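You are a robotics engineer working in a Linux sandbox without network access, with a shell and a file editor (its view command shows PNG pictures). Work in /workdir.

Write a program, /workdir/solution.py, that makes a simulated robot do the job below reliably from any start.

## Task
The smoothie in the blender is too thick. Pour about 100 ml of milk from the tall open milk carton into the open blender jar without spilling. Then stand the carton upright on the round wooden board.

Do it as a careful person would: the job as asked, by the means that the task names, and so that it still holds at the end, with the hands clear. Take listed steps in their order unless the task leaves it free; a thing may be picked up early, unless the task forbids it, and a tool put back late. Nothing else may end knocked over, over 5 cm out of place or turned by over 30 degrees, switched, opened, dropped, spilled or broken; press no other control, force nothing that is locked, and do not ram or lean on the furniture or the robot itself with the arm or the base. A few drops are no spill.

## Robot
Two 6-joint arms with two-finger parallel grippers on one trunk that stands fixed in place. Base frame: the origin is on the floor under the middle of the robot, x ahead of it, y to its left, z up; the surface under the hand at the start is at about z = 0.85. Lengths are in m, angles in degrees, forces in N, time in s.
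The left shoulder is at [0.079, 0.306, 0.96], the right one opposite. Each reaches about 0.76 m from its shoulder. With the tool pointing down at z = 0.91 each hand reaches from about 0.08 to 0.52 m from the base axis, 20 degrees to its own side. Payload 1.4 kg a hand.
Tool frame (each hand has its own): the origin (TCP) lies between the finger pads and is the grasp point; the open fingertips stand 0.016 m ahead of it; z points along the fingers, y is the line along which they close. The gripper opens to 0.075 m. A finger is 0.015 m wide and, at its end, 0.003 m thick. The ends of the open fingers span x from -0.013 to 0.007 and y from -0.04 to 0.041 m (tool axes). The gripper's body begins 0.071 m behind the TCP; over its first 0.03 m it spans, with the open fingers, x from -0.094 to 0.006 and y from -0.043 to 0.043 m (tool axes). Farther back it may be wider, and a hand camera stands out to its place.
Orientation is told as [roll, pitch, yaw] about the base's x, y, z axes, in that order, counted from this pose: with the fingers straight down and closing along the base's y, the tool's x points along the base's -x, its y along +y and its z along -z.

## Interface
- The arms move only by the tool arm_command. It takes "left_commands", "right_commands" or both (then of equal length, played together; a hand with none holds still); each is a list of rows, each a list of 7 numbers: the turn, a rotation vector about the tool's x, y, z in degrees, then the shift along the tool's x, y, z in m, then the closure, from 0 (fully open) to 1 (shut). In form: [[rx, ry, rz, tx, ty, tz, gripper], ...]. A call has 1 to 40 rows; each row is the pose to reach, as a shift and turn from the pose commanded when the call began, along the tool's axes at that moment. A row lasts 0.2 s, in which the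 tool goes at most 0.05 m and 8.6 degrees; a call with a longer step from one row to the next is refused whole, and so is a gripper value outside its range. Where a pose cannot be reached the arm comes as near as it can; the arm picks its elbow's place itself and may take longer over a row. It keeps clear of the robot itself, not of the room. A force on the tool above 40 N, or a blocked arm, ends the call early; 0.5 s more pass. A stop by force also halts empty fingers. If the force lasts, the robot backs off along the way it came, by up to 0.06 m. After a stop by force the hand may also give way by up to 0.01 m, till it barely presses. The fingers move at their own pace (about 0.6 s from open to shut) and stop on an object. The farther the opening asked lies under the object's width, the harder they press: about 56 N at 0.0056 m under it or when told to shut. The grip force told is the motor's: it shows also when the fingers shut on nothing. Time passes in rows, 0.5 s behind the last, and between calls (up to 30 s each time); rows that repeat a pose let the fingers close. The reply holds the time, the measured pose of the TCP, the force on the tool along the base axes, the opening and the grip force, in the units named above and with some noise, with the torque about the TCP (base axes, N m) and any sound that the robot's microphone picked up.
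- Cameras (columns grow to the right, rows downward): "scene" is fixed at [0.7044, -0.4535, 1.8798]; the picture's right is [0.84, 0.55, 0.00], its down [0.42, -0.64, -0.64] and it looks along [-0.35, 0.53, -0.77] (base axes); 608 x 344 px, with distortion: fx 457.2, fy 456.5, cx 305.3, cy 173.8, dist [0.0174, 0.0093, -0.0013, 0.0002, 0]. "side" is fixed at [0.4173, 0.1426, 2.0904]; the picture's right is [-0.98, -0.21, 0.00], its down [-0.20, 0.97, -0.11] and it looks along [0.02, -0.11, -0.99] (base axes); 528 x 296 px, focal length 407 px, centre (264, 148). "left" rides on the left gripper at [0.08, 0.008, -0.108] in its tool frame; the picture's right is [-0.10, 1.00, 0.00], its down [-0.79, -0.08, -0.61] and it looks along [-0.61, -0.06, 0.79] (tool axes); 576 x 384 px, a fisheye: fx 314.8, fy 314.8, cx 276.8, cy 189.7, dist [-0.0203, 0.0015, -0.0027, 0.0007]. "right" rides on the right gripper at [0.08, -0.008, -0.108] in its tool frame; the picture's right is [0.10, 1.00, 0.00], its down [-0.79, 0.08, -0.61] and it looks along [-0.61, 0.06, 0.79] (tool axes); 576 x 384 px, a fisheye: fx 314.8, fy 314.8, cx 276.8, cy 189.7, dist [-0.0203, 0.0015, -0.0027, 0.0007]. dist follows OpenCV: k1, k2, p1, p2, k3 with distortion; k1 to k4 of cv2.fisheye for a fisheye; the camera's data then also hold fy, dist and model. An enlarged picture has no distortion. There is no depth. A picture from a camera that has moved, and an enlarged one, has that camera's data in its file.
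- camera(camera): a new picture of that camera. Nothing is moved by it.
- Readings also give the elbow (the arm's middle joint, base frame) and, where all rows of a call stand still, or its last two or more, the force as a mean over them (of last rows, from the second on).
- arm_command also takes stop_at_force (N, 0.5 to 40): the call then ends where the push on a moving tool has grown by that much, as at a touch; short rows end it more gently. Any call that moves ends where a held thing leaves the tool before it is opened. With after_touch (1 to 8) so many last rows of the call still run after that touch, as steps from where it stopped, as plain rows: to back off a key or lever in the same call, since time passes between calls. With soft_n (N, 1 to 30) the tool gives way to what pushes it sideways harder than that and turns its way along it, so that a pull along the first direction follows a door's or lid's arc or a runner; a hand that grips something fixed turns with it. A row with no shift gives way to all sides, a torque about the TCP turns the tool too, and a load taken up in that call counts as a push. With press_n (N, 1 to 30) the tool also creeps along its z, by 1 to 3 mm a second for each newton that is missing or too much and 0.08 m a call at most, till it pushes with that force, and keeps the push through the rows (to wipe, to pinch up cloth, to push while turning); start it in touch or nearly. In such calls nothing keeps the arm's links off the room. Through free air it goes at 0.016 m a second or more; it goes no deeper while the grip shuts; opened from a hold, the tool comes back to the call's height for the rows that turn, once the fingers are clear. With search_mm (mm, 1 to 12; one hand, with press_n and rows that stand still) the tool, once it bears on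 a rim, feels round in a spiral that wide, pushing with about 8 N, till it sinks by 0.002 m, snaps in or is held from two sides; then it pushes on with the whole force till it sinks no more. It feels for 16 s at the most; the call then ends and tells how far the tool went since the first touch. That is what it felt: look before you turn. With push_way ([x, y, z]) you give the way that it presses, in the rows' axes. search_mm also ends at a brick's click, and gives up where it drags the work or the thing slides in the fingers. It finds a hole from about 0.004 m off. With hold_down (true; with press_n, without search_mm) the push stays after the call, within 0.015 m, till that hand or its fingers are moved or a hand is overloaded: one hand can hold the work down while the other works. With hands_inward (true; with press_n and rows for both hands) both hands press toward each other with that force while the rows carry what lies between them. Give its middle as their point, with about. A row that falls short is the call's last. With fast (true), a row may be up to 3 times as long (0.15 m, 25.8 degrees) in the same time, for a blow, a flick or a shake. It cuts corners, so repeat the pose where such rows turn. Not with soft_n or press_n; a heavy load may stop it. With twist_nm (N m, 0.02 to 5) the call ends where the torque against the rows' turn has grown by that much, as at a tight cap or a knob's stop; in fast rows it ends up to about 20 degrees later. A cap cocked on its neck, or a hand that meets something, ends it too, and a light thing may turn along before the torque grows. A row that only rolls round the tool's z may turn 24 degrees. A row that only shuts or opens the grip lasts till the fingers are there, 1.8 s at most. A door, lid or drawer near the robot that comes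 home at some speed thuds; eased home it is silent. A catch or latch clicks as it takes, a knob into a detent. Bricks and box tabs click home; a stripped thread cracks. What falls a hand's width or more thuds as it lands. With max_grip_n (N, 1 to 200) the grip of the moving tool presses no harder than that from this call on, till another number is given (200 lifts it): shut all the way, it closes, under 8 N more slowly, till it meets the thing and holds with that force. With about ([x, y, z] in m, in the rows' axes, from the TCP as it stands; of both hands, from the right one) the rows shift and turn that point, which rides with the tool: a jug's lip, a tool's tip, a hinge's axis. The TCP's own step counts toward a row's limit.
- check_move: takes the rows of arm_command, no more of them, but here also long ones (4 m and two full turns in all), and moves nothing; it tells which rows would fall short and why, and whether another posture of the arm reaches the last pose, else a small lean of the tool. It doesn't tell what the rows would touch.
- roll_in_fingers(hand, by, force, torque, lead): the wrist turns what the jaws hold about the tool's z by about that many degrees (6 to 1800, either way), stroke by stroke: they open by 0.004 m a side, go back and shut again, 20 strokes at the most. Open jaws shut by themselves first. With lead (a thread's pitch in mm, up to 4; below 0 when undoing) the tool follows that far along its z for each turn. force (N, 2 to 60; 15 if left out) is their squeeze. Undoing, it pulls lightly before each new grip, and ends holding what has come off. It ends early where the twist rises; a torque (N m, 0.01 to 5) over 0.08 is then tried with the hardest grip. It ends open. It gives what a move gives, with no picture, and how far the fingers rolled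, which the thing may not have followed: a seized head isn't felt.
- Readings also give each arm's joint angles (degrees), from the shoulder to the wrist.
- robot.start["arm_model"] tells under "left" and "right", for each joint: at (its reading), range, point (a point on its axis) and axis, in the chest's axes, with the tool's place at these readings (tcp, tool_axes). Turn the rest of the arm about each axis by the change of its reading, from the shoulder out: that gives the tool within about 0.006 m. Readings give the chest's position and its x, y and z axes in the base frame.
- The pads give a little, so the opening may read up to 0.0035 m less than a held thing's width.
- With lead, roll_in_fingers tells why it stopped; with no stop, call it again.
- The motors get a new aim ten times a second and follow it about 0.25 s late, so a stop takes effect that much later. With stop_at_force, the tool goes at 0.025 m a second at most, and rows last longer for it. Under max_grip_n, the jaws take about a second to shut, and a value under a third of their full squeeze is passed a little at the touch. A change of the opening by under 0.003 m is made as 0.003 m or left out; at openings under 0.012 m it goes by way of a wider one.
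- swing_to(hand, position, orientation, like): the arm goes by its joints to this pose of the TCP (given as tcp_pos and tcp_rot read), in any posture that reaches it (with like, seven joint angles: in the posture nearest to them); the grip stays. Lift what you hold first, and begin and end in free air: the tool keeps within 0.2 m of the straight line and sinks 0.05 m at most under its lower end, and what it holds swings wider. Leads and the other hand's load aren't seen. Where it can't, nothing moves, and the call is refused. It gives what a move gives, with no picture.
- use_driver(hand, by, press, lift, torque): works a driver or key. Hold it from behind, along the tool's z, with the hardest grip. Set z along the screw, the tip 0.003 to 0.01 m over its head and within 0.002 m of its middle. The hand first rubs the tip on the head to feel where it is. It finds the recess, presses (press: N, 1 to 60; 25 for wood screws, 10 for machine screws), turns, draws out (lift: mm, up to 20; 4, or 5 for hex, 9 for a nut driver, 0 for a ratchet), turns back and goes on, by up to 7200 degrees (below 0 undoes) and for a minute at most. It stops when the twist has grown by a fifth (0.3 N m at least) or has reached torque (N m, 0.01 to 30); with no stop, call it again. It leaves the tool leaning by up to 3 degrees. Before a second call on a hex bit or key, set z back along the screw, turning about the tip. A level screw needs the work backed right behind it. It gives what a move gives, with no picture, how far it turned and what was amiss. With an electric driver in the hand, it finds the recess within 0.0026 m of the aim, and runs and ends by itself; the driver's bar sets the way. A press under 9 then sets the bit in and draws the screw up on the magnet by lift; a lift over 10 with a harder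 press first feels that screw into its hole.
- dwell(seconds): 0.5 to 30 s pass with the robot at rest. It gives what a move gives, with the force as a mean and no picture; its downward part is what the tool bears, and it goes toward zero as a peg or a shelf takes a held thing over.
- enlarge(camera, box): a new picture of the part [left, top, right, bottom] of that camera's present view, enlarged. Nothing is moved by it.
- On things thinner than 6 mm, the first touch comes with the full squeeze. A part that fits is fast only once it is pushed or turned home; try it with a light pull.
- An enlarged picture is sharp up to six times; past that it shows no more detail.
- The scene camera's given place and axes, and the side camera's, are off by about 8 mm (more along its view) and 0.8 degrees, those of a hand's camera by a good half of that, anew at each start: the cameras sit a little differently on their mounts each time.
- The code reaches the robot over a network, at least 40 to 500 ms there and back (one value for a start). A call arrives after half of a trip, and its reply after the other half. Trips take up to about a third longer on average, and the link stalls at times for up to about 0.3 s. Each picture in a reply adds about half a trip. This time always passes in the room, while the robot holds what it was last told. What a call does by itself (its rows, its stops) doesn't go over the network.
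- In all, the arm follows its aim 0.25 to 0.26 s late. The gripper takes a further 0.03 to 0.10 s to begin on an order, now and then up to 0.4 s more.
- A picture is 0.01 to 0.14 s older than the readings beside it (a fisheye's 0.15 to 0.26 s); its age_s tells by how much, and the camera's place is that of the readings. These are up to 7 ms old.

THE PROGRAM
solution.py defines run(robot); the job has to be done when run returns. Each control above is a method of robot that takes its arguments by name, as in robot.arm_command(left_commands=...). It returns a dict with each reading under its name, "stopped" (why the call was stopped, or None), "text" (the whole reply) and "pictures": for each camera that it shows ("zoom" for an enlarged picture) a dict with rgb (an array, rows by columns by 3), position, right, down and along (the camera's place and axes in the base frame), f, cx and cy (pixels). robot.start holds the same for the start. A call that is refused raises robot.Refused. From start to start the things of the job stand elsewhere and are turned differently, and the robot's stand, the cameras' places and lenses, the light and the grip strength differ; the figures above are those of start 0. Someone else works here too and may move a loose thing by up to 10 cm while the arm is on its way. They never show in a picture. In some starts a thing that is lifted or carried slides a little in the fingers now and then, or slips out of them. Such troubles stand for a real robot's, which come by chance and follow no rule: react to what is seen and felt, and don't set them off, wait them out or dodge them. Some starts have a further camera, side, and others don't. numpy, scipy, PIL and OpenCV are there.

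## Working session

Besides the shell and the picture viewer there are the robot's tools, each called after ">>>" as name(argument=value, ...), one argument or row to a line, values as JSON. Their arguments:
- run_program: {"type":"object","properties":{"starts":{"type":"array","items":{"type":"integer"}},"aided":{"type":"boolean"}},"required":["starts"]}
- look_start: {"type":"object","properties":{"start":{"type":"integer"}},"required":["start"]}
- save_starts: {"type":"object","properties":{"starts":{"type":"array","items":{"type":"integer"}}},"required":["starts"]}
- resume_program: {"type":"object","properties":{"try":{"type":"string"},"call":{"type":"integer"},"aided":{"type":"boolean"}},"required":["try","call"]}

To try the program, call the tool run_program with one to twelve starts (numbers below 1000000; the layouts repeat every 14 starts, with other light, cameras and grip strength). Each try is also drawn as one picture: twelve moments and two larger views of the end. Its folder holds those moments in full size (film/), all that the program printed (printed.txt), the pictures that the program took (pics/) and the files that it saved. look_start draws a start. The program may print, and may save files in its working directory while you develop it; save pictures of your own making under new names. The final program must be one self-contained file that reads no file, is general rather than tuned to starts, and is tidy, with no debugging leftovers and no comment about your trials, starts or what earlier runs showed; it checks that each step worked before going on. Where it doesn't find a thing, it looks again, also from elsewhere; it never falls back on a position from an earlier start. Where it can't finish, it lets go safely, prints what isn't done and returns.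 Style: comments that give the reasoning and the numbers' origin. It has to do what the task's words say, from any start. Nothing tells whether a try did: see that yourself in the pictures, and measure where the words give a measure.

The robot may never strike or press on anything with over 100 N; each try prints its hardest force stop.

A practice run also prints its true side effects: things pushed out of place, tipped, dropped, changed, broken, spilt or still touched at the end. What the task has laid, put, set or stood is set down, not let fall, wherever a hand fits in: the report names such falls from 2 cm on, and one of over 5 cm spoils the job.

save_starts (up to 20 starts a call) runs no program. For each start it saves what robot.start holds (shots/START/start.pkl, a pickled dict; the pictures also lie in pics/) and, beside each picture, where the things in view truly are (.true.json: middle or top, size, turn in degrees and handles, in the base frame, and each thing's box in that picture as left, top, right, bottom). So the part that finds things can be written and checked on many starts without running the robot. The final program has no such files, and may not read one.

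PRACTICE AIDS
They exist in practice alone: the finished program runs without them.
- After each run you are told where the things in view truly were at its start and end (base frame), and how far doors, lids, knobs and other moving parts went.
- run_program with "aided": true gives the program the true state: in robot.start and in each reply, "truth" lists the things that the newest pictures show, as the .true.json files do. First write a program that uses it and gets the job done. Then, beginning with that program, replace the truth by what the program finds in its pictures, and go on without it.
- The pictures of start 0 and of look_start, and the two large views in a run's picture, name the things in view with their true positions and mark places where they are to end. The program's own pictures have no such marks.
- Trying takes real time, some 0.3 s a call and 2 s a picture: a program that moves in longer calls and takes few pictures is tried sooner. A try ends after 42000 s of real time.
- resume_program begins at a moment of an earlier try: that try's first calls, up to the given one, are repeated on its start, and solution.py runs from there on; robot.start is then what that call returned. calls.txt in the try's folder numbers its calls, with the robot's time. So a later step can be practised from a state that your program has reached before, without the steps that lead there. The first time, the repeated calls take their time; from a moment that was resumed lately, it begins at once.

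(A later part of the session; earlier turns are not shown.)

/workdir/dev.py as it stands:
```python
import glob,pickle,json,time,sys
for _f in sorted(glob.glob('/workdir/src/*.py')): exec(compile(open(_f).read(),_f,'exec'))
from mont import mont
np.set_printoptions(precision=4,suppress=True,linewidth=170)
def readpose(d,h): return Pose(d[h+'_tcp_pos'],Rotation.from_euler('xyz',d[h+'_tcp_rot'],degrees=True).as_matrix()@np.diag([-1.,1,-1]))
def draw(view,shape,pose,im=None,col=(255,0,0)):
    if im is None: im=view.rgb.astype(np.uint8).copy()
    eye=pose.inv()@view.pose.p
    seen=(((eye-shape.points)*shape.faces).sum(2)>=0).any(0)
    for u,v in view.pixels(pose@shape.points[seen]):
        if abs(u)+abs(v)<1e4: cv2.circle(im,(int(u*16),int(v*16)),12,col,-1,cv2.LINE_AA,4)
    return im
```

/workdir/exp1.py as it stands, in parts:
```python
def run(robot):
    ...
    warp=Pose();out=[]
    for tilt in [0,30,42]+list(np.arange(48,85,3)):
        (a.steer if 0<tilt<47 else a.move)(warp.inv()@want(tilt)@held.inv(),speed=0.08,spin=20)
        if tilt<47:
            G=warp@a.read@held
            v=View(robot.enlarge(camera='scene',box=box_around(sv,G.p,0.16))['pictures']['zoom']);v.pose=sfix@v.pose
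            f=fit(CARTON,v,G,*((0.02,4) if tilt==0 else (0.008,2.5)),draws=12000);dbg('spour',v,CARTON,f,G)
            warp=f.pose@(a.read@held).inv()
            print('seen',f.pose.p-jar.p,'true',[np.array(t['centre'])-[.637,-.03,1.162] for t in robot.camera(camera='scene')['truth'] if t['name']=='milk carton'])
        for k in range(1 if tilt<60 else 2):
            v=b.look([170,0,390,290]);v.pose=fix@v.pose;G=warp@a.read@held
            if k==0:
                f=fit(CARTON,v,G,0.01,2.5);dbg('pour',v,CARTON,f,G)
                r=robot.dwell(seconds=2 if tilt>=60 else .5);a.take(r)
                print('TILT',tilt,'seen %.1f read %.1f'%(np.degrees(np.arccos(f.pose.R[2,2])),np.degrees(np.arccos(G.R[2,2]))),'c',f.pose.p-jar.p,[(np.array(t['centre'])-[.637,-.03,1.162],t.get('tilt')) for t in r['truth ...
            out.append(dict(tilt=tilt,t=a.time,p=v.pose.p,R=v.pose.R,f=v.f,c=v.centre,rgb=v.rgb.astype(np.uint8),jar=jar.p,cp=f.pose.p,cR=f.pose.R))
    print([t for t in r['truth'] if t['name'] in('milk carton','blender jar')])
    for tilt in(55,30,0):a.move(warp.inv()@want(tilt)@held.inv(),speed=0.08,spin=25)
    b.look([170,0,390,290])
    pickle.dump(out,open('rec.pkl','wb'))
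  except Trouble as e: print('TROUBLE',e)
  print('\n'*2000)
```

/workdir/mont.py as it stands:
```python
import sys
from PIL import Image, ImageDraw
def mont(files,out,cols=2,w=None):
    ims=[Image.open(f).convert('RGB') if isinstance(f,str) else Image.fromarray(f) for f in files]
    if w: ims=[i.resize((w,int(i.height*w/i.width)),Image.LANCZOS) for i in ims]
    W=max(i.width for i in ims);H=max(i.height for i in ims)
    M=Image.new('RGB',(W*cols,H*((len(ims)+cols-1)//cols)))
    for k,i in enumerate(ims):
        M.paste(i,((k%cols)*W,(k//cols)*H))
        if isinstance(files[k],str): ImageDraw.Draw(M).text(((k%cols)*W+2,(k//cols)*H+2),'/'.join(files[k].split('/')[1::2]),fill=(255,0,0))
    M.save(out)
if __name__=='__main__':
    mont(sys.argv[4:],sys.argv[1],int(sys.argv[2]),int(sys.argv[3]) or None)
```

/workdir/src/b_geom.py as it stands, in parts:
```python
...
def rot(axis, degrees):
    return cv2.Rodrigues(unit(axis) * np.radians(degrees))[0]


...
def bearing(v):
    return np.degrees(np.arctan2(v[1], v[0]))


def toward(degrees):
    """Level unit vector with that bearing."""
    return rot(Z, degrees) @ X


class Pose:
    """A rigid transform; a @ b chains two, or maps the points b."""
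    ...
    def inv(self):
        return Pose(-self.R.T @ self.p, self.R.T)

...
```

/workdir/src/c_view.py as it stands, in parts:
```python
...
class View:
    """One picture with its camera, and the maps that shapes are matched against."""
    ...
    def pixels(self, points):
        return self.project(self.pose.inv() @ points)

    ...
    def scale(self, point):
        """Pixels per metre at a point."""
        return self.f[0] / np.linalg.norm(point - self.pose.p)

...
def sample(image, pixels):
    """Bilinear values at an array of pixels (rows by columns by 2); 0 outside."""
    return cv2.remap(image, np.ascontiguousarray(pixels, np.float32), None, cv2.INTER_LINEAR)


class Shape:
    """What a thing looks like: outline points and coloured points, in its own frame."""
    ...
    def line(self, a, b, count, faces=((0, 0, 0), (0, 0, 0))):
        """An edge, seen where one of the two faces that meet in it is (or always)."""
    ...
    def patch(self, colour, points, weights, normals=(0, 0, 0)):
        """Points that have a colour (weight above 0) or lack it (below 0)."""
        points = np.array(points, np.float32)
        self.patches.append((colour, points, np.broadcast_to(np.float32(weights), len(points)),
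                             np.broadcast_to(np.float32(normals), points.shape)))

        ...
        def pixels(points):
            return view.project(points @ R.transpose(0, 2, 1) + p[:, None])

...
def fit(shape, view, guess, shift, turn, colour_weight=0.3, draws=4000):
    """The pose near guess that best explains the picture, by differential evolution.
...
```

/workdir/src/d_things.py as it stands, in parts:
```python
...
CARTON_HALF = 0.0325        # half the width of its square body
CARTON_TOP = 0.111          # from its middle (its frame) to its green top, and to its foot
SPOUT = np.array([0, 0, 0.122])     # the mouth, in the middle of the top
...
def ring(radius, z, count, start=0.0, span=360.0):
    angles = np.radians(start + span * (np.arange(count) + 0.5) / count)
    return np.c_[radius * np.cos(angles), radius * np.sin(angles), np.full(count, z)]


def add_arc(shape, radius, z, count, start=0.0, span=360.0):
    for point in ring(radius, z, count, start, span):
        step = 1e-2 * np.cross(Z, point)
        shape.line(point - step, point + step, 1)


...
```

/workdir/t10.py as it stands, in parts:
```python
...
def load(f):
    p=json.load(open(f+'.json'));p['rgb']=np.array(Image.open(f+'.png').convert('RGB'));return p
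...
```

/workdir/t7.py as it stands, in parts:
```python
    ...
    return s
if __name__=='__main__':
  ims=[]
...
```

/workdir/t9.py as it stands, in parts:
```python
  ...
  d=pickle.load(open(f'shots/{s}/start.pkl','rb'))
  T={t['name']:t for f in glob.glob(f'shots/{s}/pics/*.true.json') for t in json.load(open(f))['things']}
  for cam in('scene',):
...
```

View /workdir/pics/m1.png

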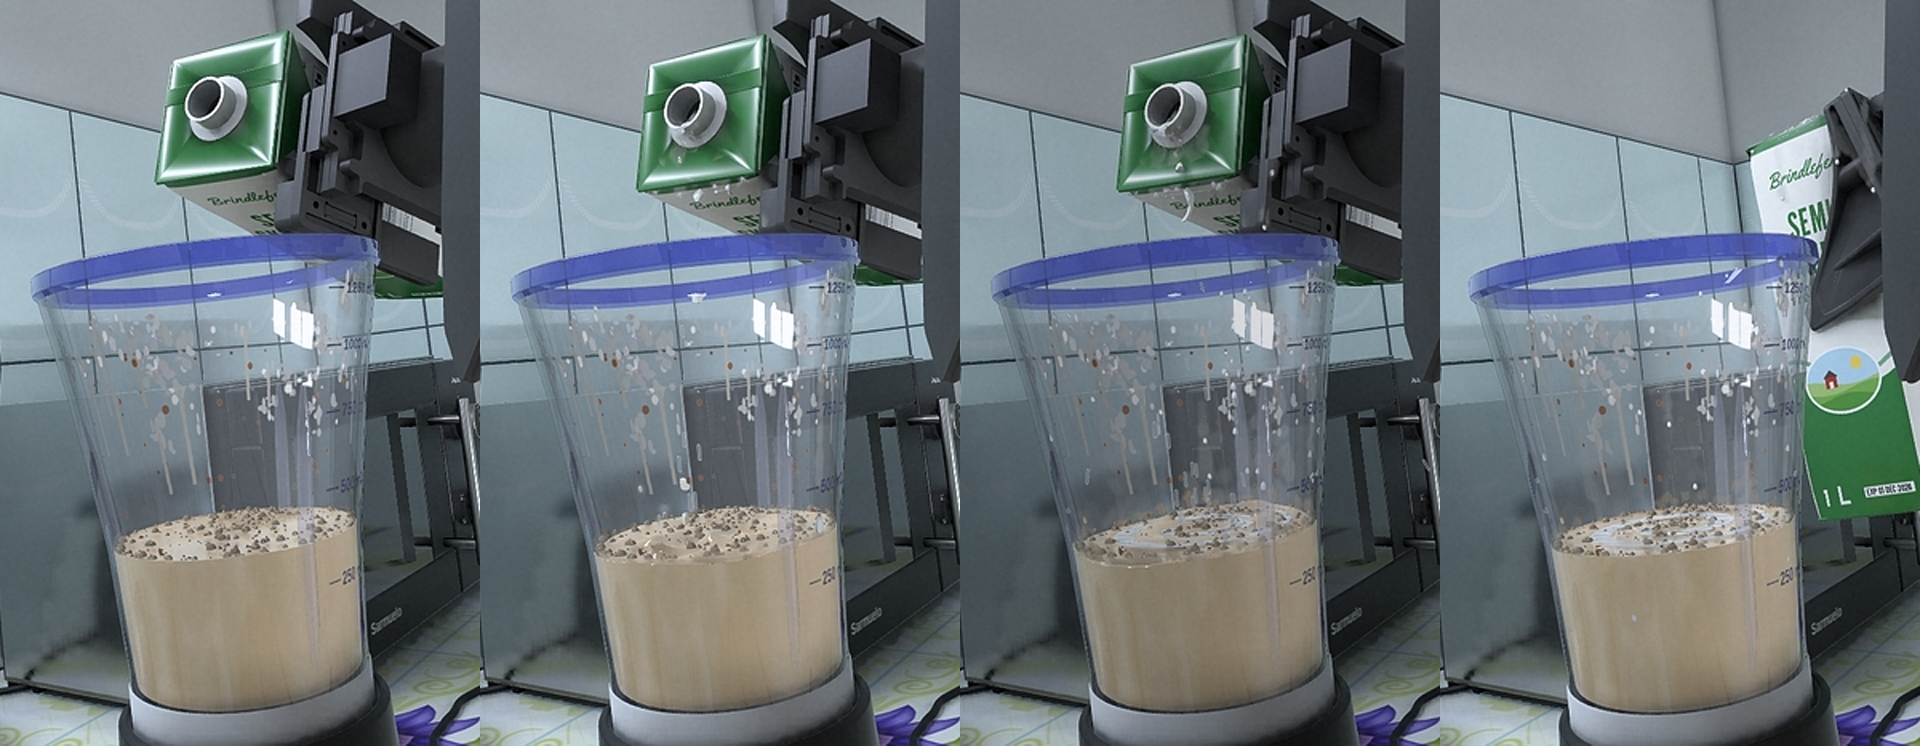

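View /workdir/runs/007_start5/film.png

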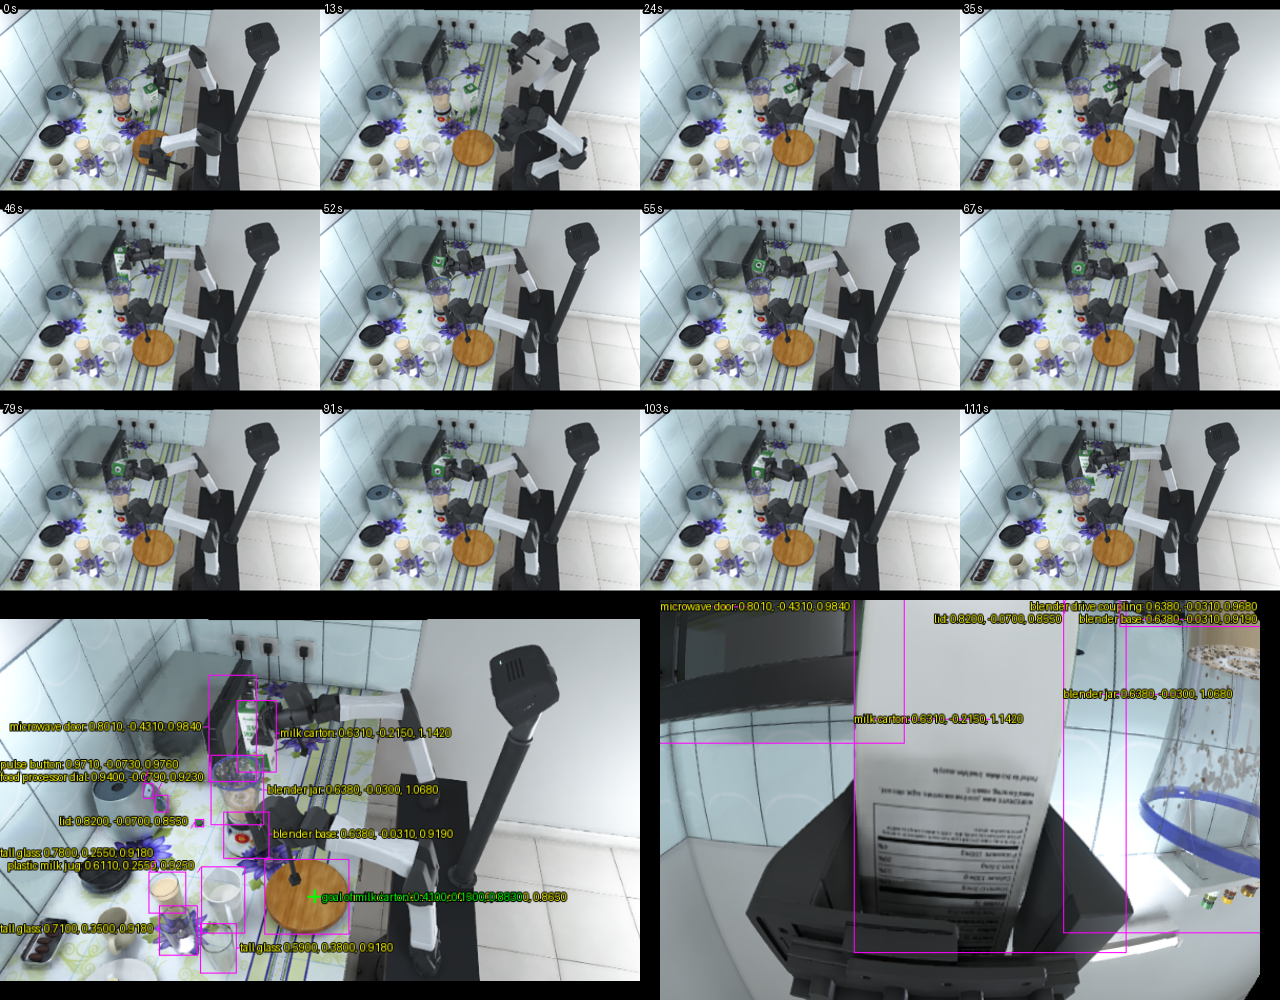

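```bash
cd /workdir; export OMP_NUM_THREADS=1; cat > t11.py <<'E'
from dev import *
def mk(x):
    v=View(dict(rgb=x['rgb'],position=x['p'],right=x['R'][:,0],down=x['R'][:,1],along=x['R'][:,2],f=x['f'][0],fy=x['f'][1],cx=x['c'][0],cy=x['c'][1]));return v
if __name__=='__main__':
    r=pickle.load(open('runs/007_start5/rec.pkl','rb'))
    x=r[22];v=mk(x);jar=Pose(x['jar'])
    eye=v.pose.p-jar.p;print(eye,v.f,v.scale(jar.p))
    front=bearing(eye)
    # rectified view on the plane through the axis
    side=toward(front+90)
    s,z=np.meshgrid(np.arange(-.08,.08,.00025),np.arange(.10,-.20,-.00025))
    P=jar.p+s[...,None]*side+z[...,None]*Z
    im=sample(v.rgb,v.pixels(P)).astype(np.uint8)
    for k in range(-8,9):cv2.line(im,(320+40*k,1190),(320+40*k,1200),(255,0,0))
    for k in range(0,30):cv2.line(im,(0,40*k),(10,40*k),(255,0,0));cv2.putText(im,str(100-10*k),(12,40*k+4),0,.35,(255,0,0))
    # unwrapped wall
    a,z=np.meshgrid(np.radians(np.arange(-85,85,.3)+front),np.arange(.10,-.20,-.00025))
    rr=np.interp(z,[-.16,-.10,0],[.045,.051,.068])
    P=jar.p+np.stack([rr*np.cos(a),rr*np.sin(a),z],-1)
    im2=sample(v.rgb,v.pixels(P)).astype(np.uint8)
    cv2.imwrite('pics/m1.png',np.hstack([im,im2])[...,::-1])
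    for s in range(14):
        T={}
        for f in glob.glob(f'shots/{s}/pics/*.true.json'):
            d=json.load(open(f));d=d if isinstance(d,list) else d.get('things',d)
            for t in d:T[t['name']]=t
        c=np.array(T['milk carton']['centre']);d=c-[.06,-.3,0]
        b=[t for n,t in T.items() if 'board' in n]
        print(s,c[:2],'rad %.3f'%np.hypot(*d[:2]),'delta %.0f'%((T['milk carton']['yaw']-bearing(d)+45)%90-45),T['blender jar']['centre'][:2],b[0].get('centre',b[0])[:2])
E
python3 t11.py
```

```text
[-0.2183  0.2704 -0.042 ] [531.4 531.4] 1518.0435201734517
0 [ 0.37 -0.18] rad 0.332 delta -27 [0.637, 0.07] [0.376, 0.189]
1 [ 0.413 -0.188] rad 0.370 delta -19 [0.637, -0.03] [0.373, 0.257]
2 [ 0.483 -0.265] rad 0.424 delta 32 [0.637, -0.03] [0.41, 0.15]
3 [ 0.481 -0.245] rad 0.425 delta -40 [0.637, -0.03] [0.377, 0.151]
4 [ 0.369 -0.202] rad 0.324 delta -14 [0.637, 0.02] [0.41, 0.2]
5 [ 0.481 -0.135] rad 0.452 delta 29 [0.637, -0.03] [0.41, 0.15]
6 [ 0.505 -0.264] rad 0.446 delta -28 [0.637, 0.02] [0.41, 0.2]
7 [ 0.396 -0.162] rad 0.363 delta -27 [0.637, 0.07] [0.41, 0.25]
8 [ 0.424 -0.218] rad 0.373 delta -35 [0.687, -0.08] [0.432, 0.184]
9 [ 0.455 -0.159] rad 0.419 delta 37 [0.687, -0.08] [0.421, 0.049]
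10 [ 0.496 -0.085] rad 0.486 delta -33 [0.637, -0.03] [0.382, 0.195]
11 [ 0.423 -0.085] rad 0.422 delta -26 [0.637, -0.03] [0.37, 0.132]
12 [ 0.447 -0.128] rad 0.424 delta 12 [0.637, -0.03] [0.41, 0.15]
13 [ 0.488 -0.224] rad 0.435 delta -33 [0.637, -0.03] [0.377, 0.144]
```

View /workdir/pics/m1.png

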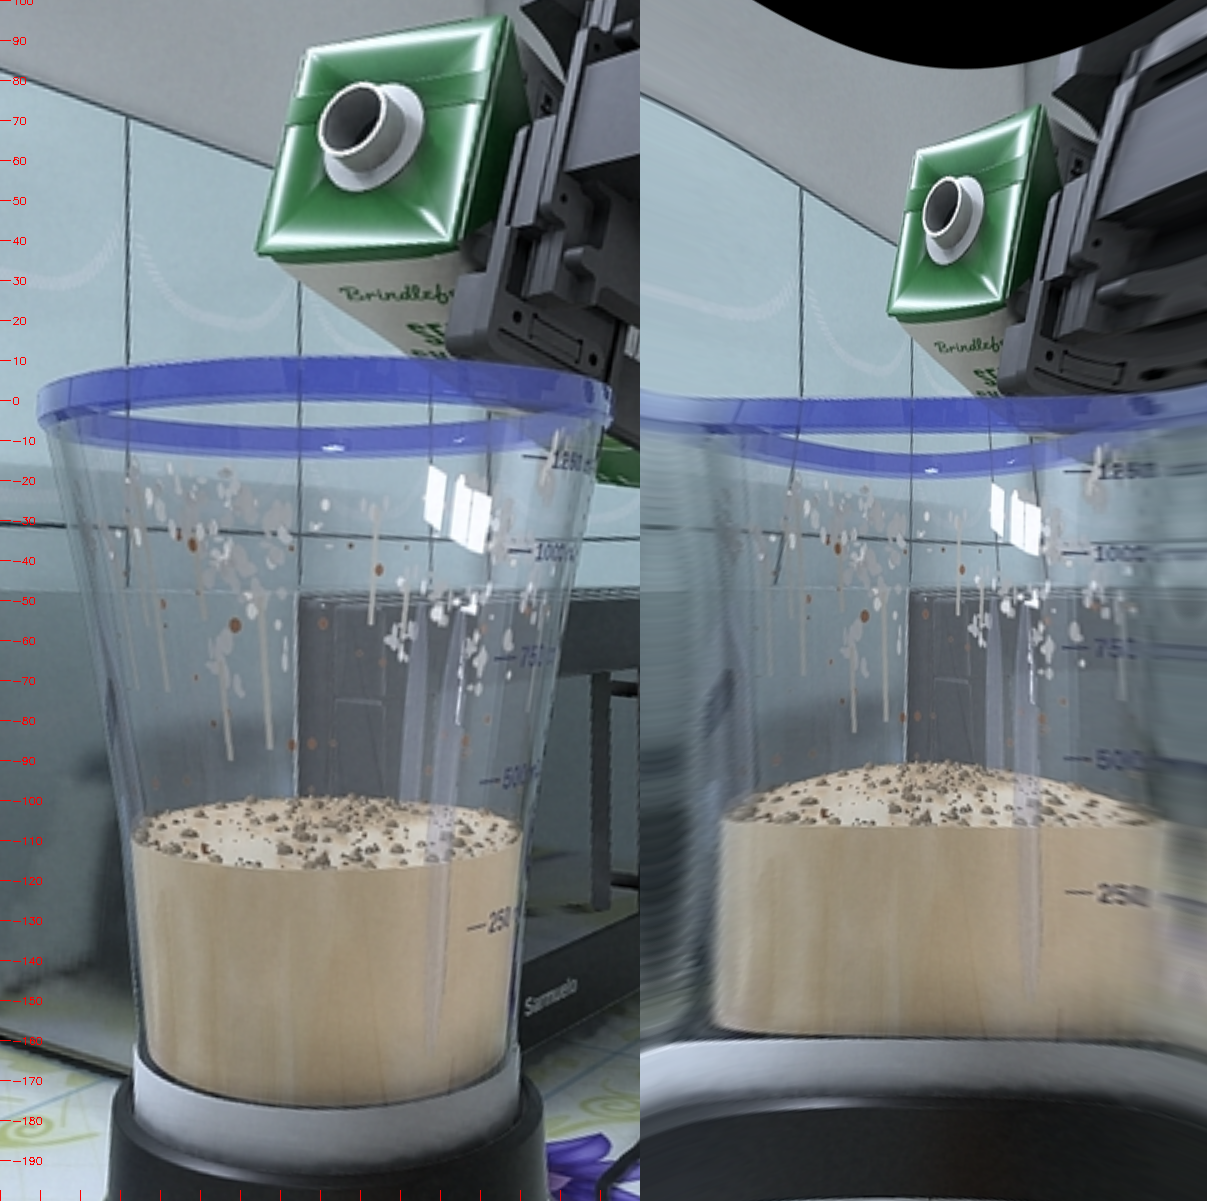

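```bash
cd /workdir; export OMP_NUM_THREADS=1; cat > t12.py <<'E'
from t11 import *
def top_shape(w=0.034):
    h = CARTON_TOP
    shape = Shape()
    add_arc(shape, 0.0122, SPOUT[2], 16)
    add_arc(shape, 0.0168, h + 0.002, 16)
    spots = [(point, -1) for point in ring(0.012, h + 0.003, 8)]
    for normal in (X, Y, -X, -Y):
        side = np.cross(Z, normal)
        shape.line(w * (normal + side) + h * Z, w * (normal - side) + h * Z, 16)
        a = CARTON_HALF * (normal + side)
        shape.line(a + 0.04 * Z, a + (h - 0.02) * Z, 8, (normal, side))
        spots += [(r * normal + k * side + h * Z, 1) for r, k in ((0.022, 0), (0.031, -0.025), (0.031, 0.025))]
        spots += [(0.04 * normal + k * side + h * Z, -1) for k in (-0.03, 0.03)]
    shape.patch("green", *zip(*spots))
    return shape
r=pickle.load(open('runs/007_start5/rec.pkl','rb'))
T={30:([.028,-.168,-.024],26),42:([.017,-.143,.003],41),48:([-.001,-.13,.013],44),54:([-.001,-.127,.02],49),60:([.001,-.129,.026],55),69:([.003,-.131,.035],64),75:([.004,-.131,.04],70),84:([.005,-.129,.05],79)}
S=top_shape();rng=np.random.default_rng(1);ims=[]
for x in r:
    if x['tilt'] not in T:continue
    c,t=T.pop(x['tilt']);v=mk(x)
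    R=rot(Z,97)@rot(Y,t)@rot(Z,-100);G=Pose(x['jar']+c-0.0055*R[:,2],R)
    o=[]
    for k in range(3):
        g=G@Pose(rng.normal(size=3)*.012,rot(rng.normal(size=3),4));t0=time.time()
        f=fit(S,v,g,0.015,3,0.5)
        o.append('%s e%.2f c%.2f t%.0f'%(((f.pose@SPOUT-G@SPOUT)*1e3).round(),f.edge,f.colour,np.degrees(np.arccos(f.pose.R[2,2]))))
    print(t,o,'%.2f'%(time.time()-t0))
    u=v.pixels(f.pose@(SPOUT*.9)).astype(int);im=np.pad(draw(v,S,f.pose),((90,90),(90,90),(0,0)))
    ims.append(im[u[1]:u[1]+180,u[0]:u[0]+180][::-1,::-1].copy())
mont(ims,'pics/m1.png',4,360)
E
python3 t12.py
```

```text
26 ['[ 44. -44.   5.] e0.44 c0.67 t16', '[ 47. -48.   7.] e0.44 c0.67 t16', '[ 60. -69.  12.] e0.48 c0.68 t15'] 0.09
41 ['[ 20. -25.   9.] e0.52 c0.63 t41', '[ 20. -25.   9.] e0.52 c0.63 t41', '[ 20. -25.  10.] e0.52 c0.63 t41'] 0.08
44 ['[ 26. -20.   8.] e0.48 c0.73 t43', '[ 27. -20.   8.] e0.52 c0.59 t43', '[ 25. -20.   8.] e0.48 c0.73 t43'] 0.09
49 ['[ 35. -29.  12.] e0.54 c0.57 t49', '[ 35. -28.  11.] e0.55 c0.56 t49', '[ 28. -19.   8.] e0.55 c0.55 t49'] 0.10
55 ['[ 29. -18.   8.] e0.54 c0.47 t54', '[ 30. -23.   9.] e0.53 c0.52 t53', '[ 29. -19.   8.] e0.54 c0.47 t54'] 0.08
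64 ['[ 27. -16.   7.] e0.52 c0.51 t62', '[ 34. -26.  11.] e0.55 c0.46 t61', '[ 27. -16.   7.] e0.52 c0.51 t62'] 0.09
70 ['[ 35. -29.  12.] e0.57 c0.41 t67', '[ 35. -29.  13.] e0.59 c0.38 t68', '[ 34. -29.  13.] e0.58 c0.39 t68'] 0.08
79 ['[ 38. -36.  13.] e0.58 c0.62 t76', '[ 38. -36.  13.] e0.56 c0.67 t75', '[ 38. -36.  13.] e0.56 c0.68 t75'] 0.09
```

View /workdir/pics/m1.png

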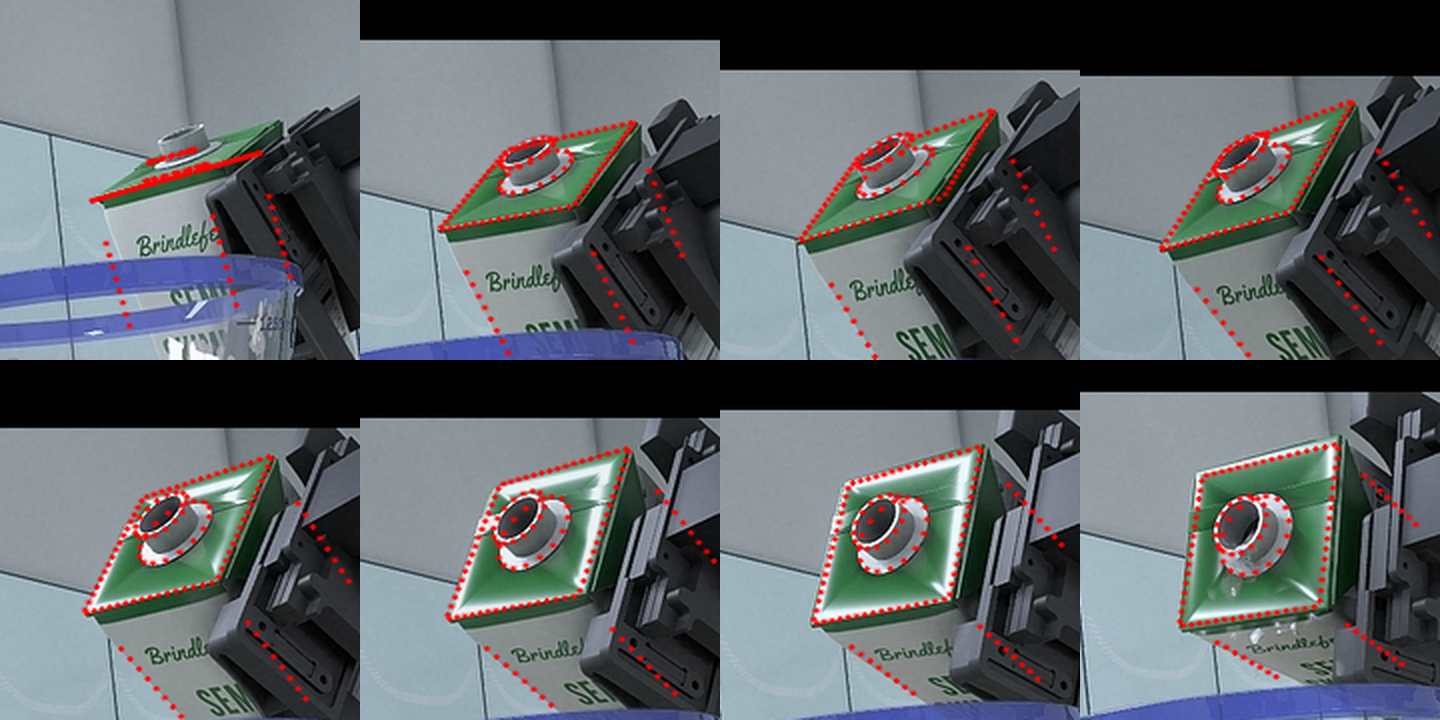

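```bash
cd /workdir && export OMP_NUM_THREADS=1; cat > t13.py <<'E'
from t11 import *
def profile(view,jar):
    front=bearing(jar.inv()@view.pose.p)
    z=np.arange(-0.150,-0.03,0.00025)
    wall=np.array([ring(np.interp(k,[-.16,-.1065,-.01],[.043,.048,.065]),k,100,front-50,100) for k in z])
    strip=sample(np.sqrt(view.rgb)*16,view.pixels(jar@wall))
    strip=cv2.GaussianBlur(strip,(0,0),2,sigmaY=1.5)
    step=np.linalg.norm(np.gradient(strip,axis=0),axis=2)
    return z,np.median(step,1),np.percentile(step,25,axis=1)
r=pickle.load(open('runs/007_start5/rec.pkl','rb'))
r.append(dict(r[-1],rgb=cv2.imread('runs/007_start5/pics/114_zoom.png')[...,::-1]))
for i in (0,22,23,24,25):
    z,m,q=profile(mk(r[i]),Pose(r[i]['jar']))
    print(i,'floor',m[:150].max().round(2),np.round(m[160:200:2],1));print('   ',q[:150].max().round(2),np.round(q[160:200:2],1),'max',q.max().round(1),z[q.argmax()])
print(z[160:200:2])
print(np.polyfit([-.123,-.0895,-.062,-.038,-.0175],[250,500,750,1000,1250],2,full=True)[:2])
E
python3 t13.py; grep -h -A12 '"blender jar"' shots/5/pics/*scene.true.json | tr -d ' \n' | cut -c1-200
```

```text
0 floor 0.47 [0.2 0.1 0.2 0.3 1.9 3.5 3.  2.  2.6 3.1 2.3 2.9 3.7 2.5 2.9 2.5 3.  2.5 2.1 1.9]
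    0.27 [0.1 0.1 0.1 0.2 1.2 1.2 1.3 0.8 0.9 1.2 0.9 1.3 0.9 1.2 0.7 0.7 1.4 0.8 1.4 0.7] max 1.9 -0.09774999999999995
22 floor 0.44 [0.2 0.2 0.2 0.3 0.9 3.6 3.2 2.3 2.5 2.6 3.2 3.1 3.6 2.9 2.8 2.1 3.3 2.9 2.2 2.3]
    0.28 [0.1 0.1 0.1 0.2 0.6 1.6 1.7 1.4 1.1 1.2 1.6 1.7 1.4 1.  0.9 0.6 1.  1.3 1.2 0.9] max 2.2 -0.09649999999999995
23 floor 0.5 [0.3 0.4 0.9 1.7 2.  1.7 0.8 2.4 2.4 1.9 2.5 2.  2.4 2.8 3.  2.3 2.2 4.3 3.7 2. ]
    0.33 [0.2 0.2 0.5 0.9 1.6 1.  0.5 1.4 1.1 0.9 1.1 1.1 1.1 1.  1.4 1.1 0.8 1.5 1.2 1.1] max 2.0 -0.0462499999999999
24 floor 0.47 [0.2 0.3 0.5 2.1 3.7 1.6 2.  0.8 1.3 1.5 1.4 2.2 1.9 2.  4.2 5.2 3.7 3.1 2.8 2.3]
    0.26 [0.1 0.2 0.3 1.1 1.4 0.9 1.2 0.5 0.7 0.8 0.7 1.2 1.3 1.3 2.5 2.7 2.2 1.2 1.7 1. ] max 3.1 -0.10274999999999995
25 floor 0.43 [0.3 0.2 0.1 0.1 0.2 0.2 0.2 0.4 1.9 2.6 2.8 2.1 3.1 2.4 2.4 4.5 3.2 3.7 3.3 3.1]
    0.25 [0.1 0.1 0.1 0.1 0.1 0.1 0.1 0.3 1.2 1.3 1.6 1.1 1.6 1.2 1.4 2.4 1.7 2.4 1.4 1.3] max 2.5 -0.09549999999999995
[-0.11   -0.1095 -0.109  -0.1085 -0.108  -0.1075 -0.107  -0.1065 -0.106  -0.1055 -0.105  -0.1045 -0.104  -0.1035 -0.103  -0.1025 -0.102  -0.1015 -0.101  -0.1005]
(array([28795.416 , 13495.7318,  1475.2397]), array([25.7009]))
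{"time_s":0.0,"things":[{"name":"milkcarton","centre":[0.481,-0.135,0.966],"size":[0.069,0.069,0.233],"yaw":-130.0,"tilt":0,"foot_top_z":[0.85,1.083],"box":[271,139,300,203]},{"name":"blenderjar","cen
```

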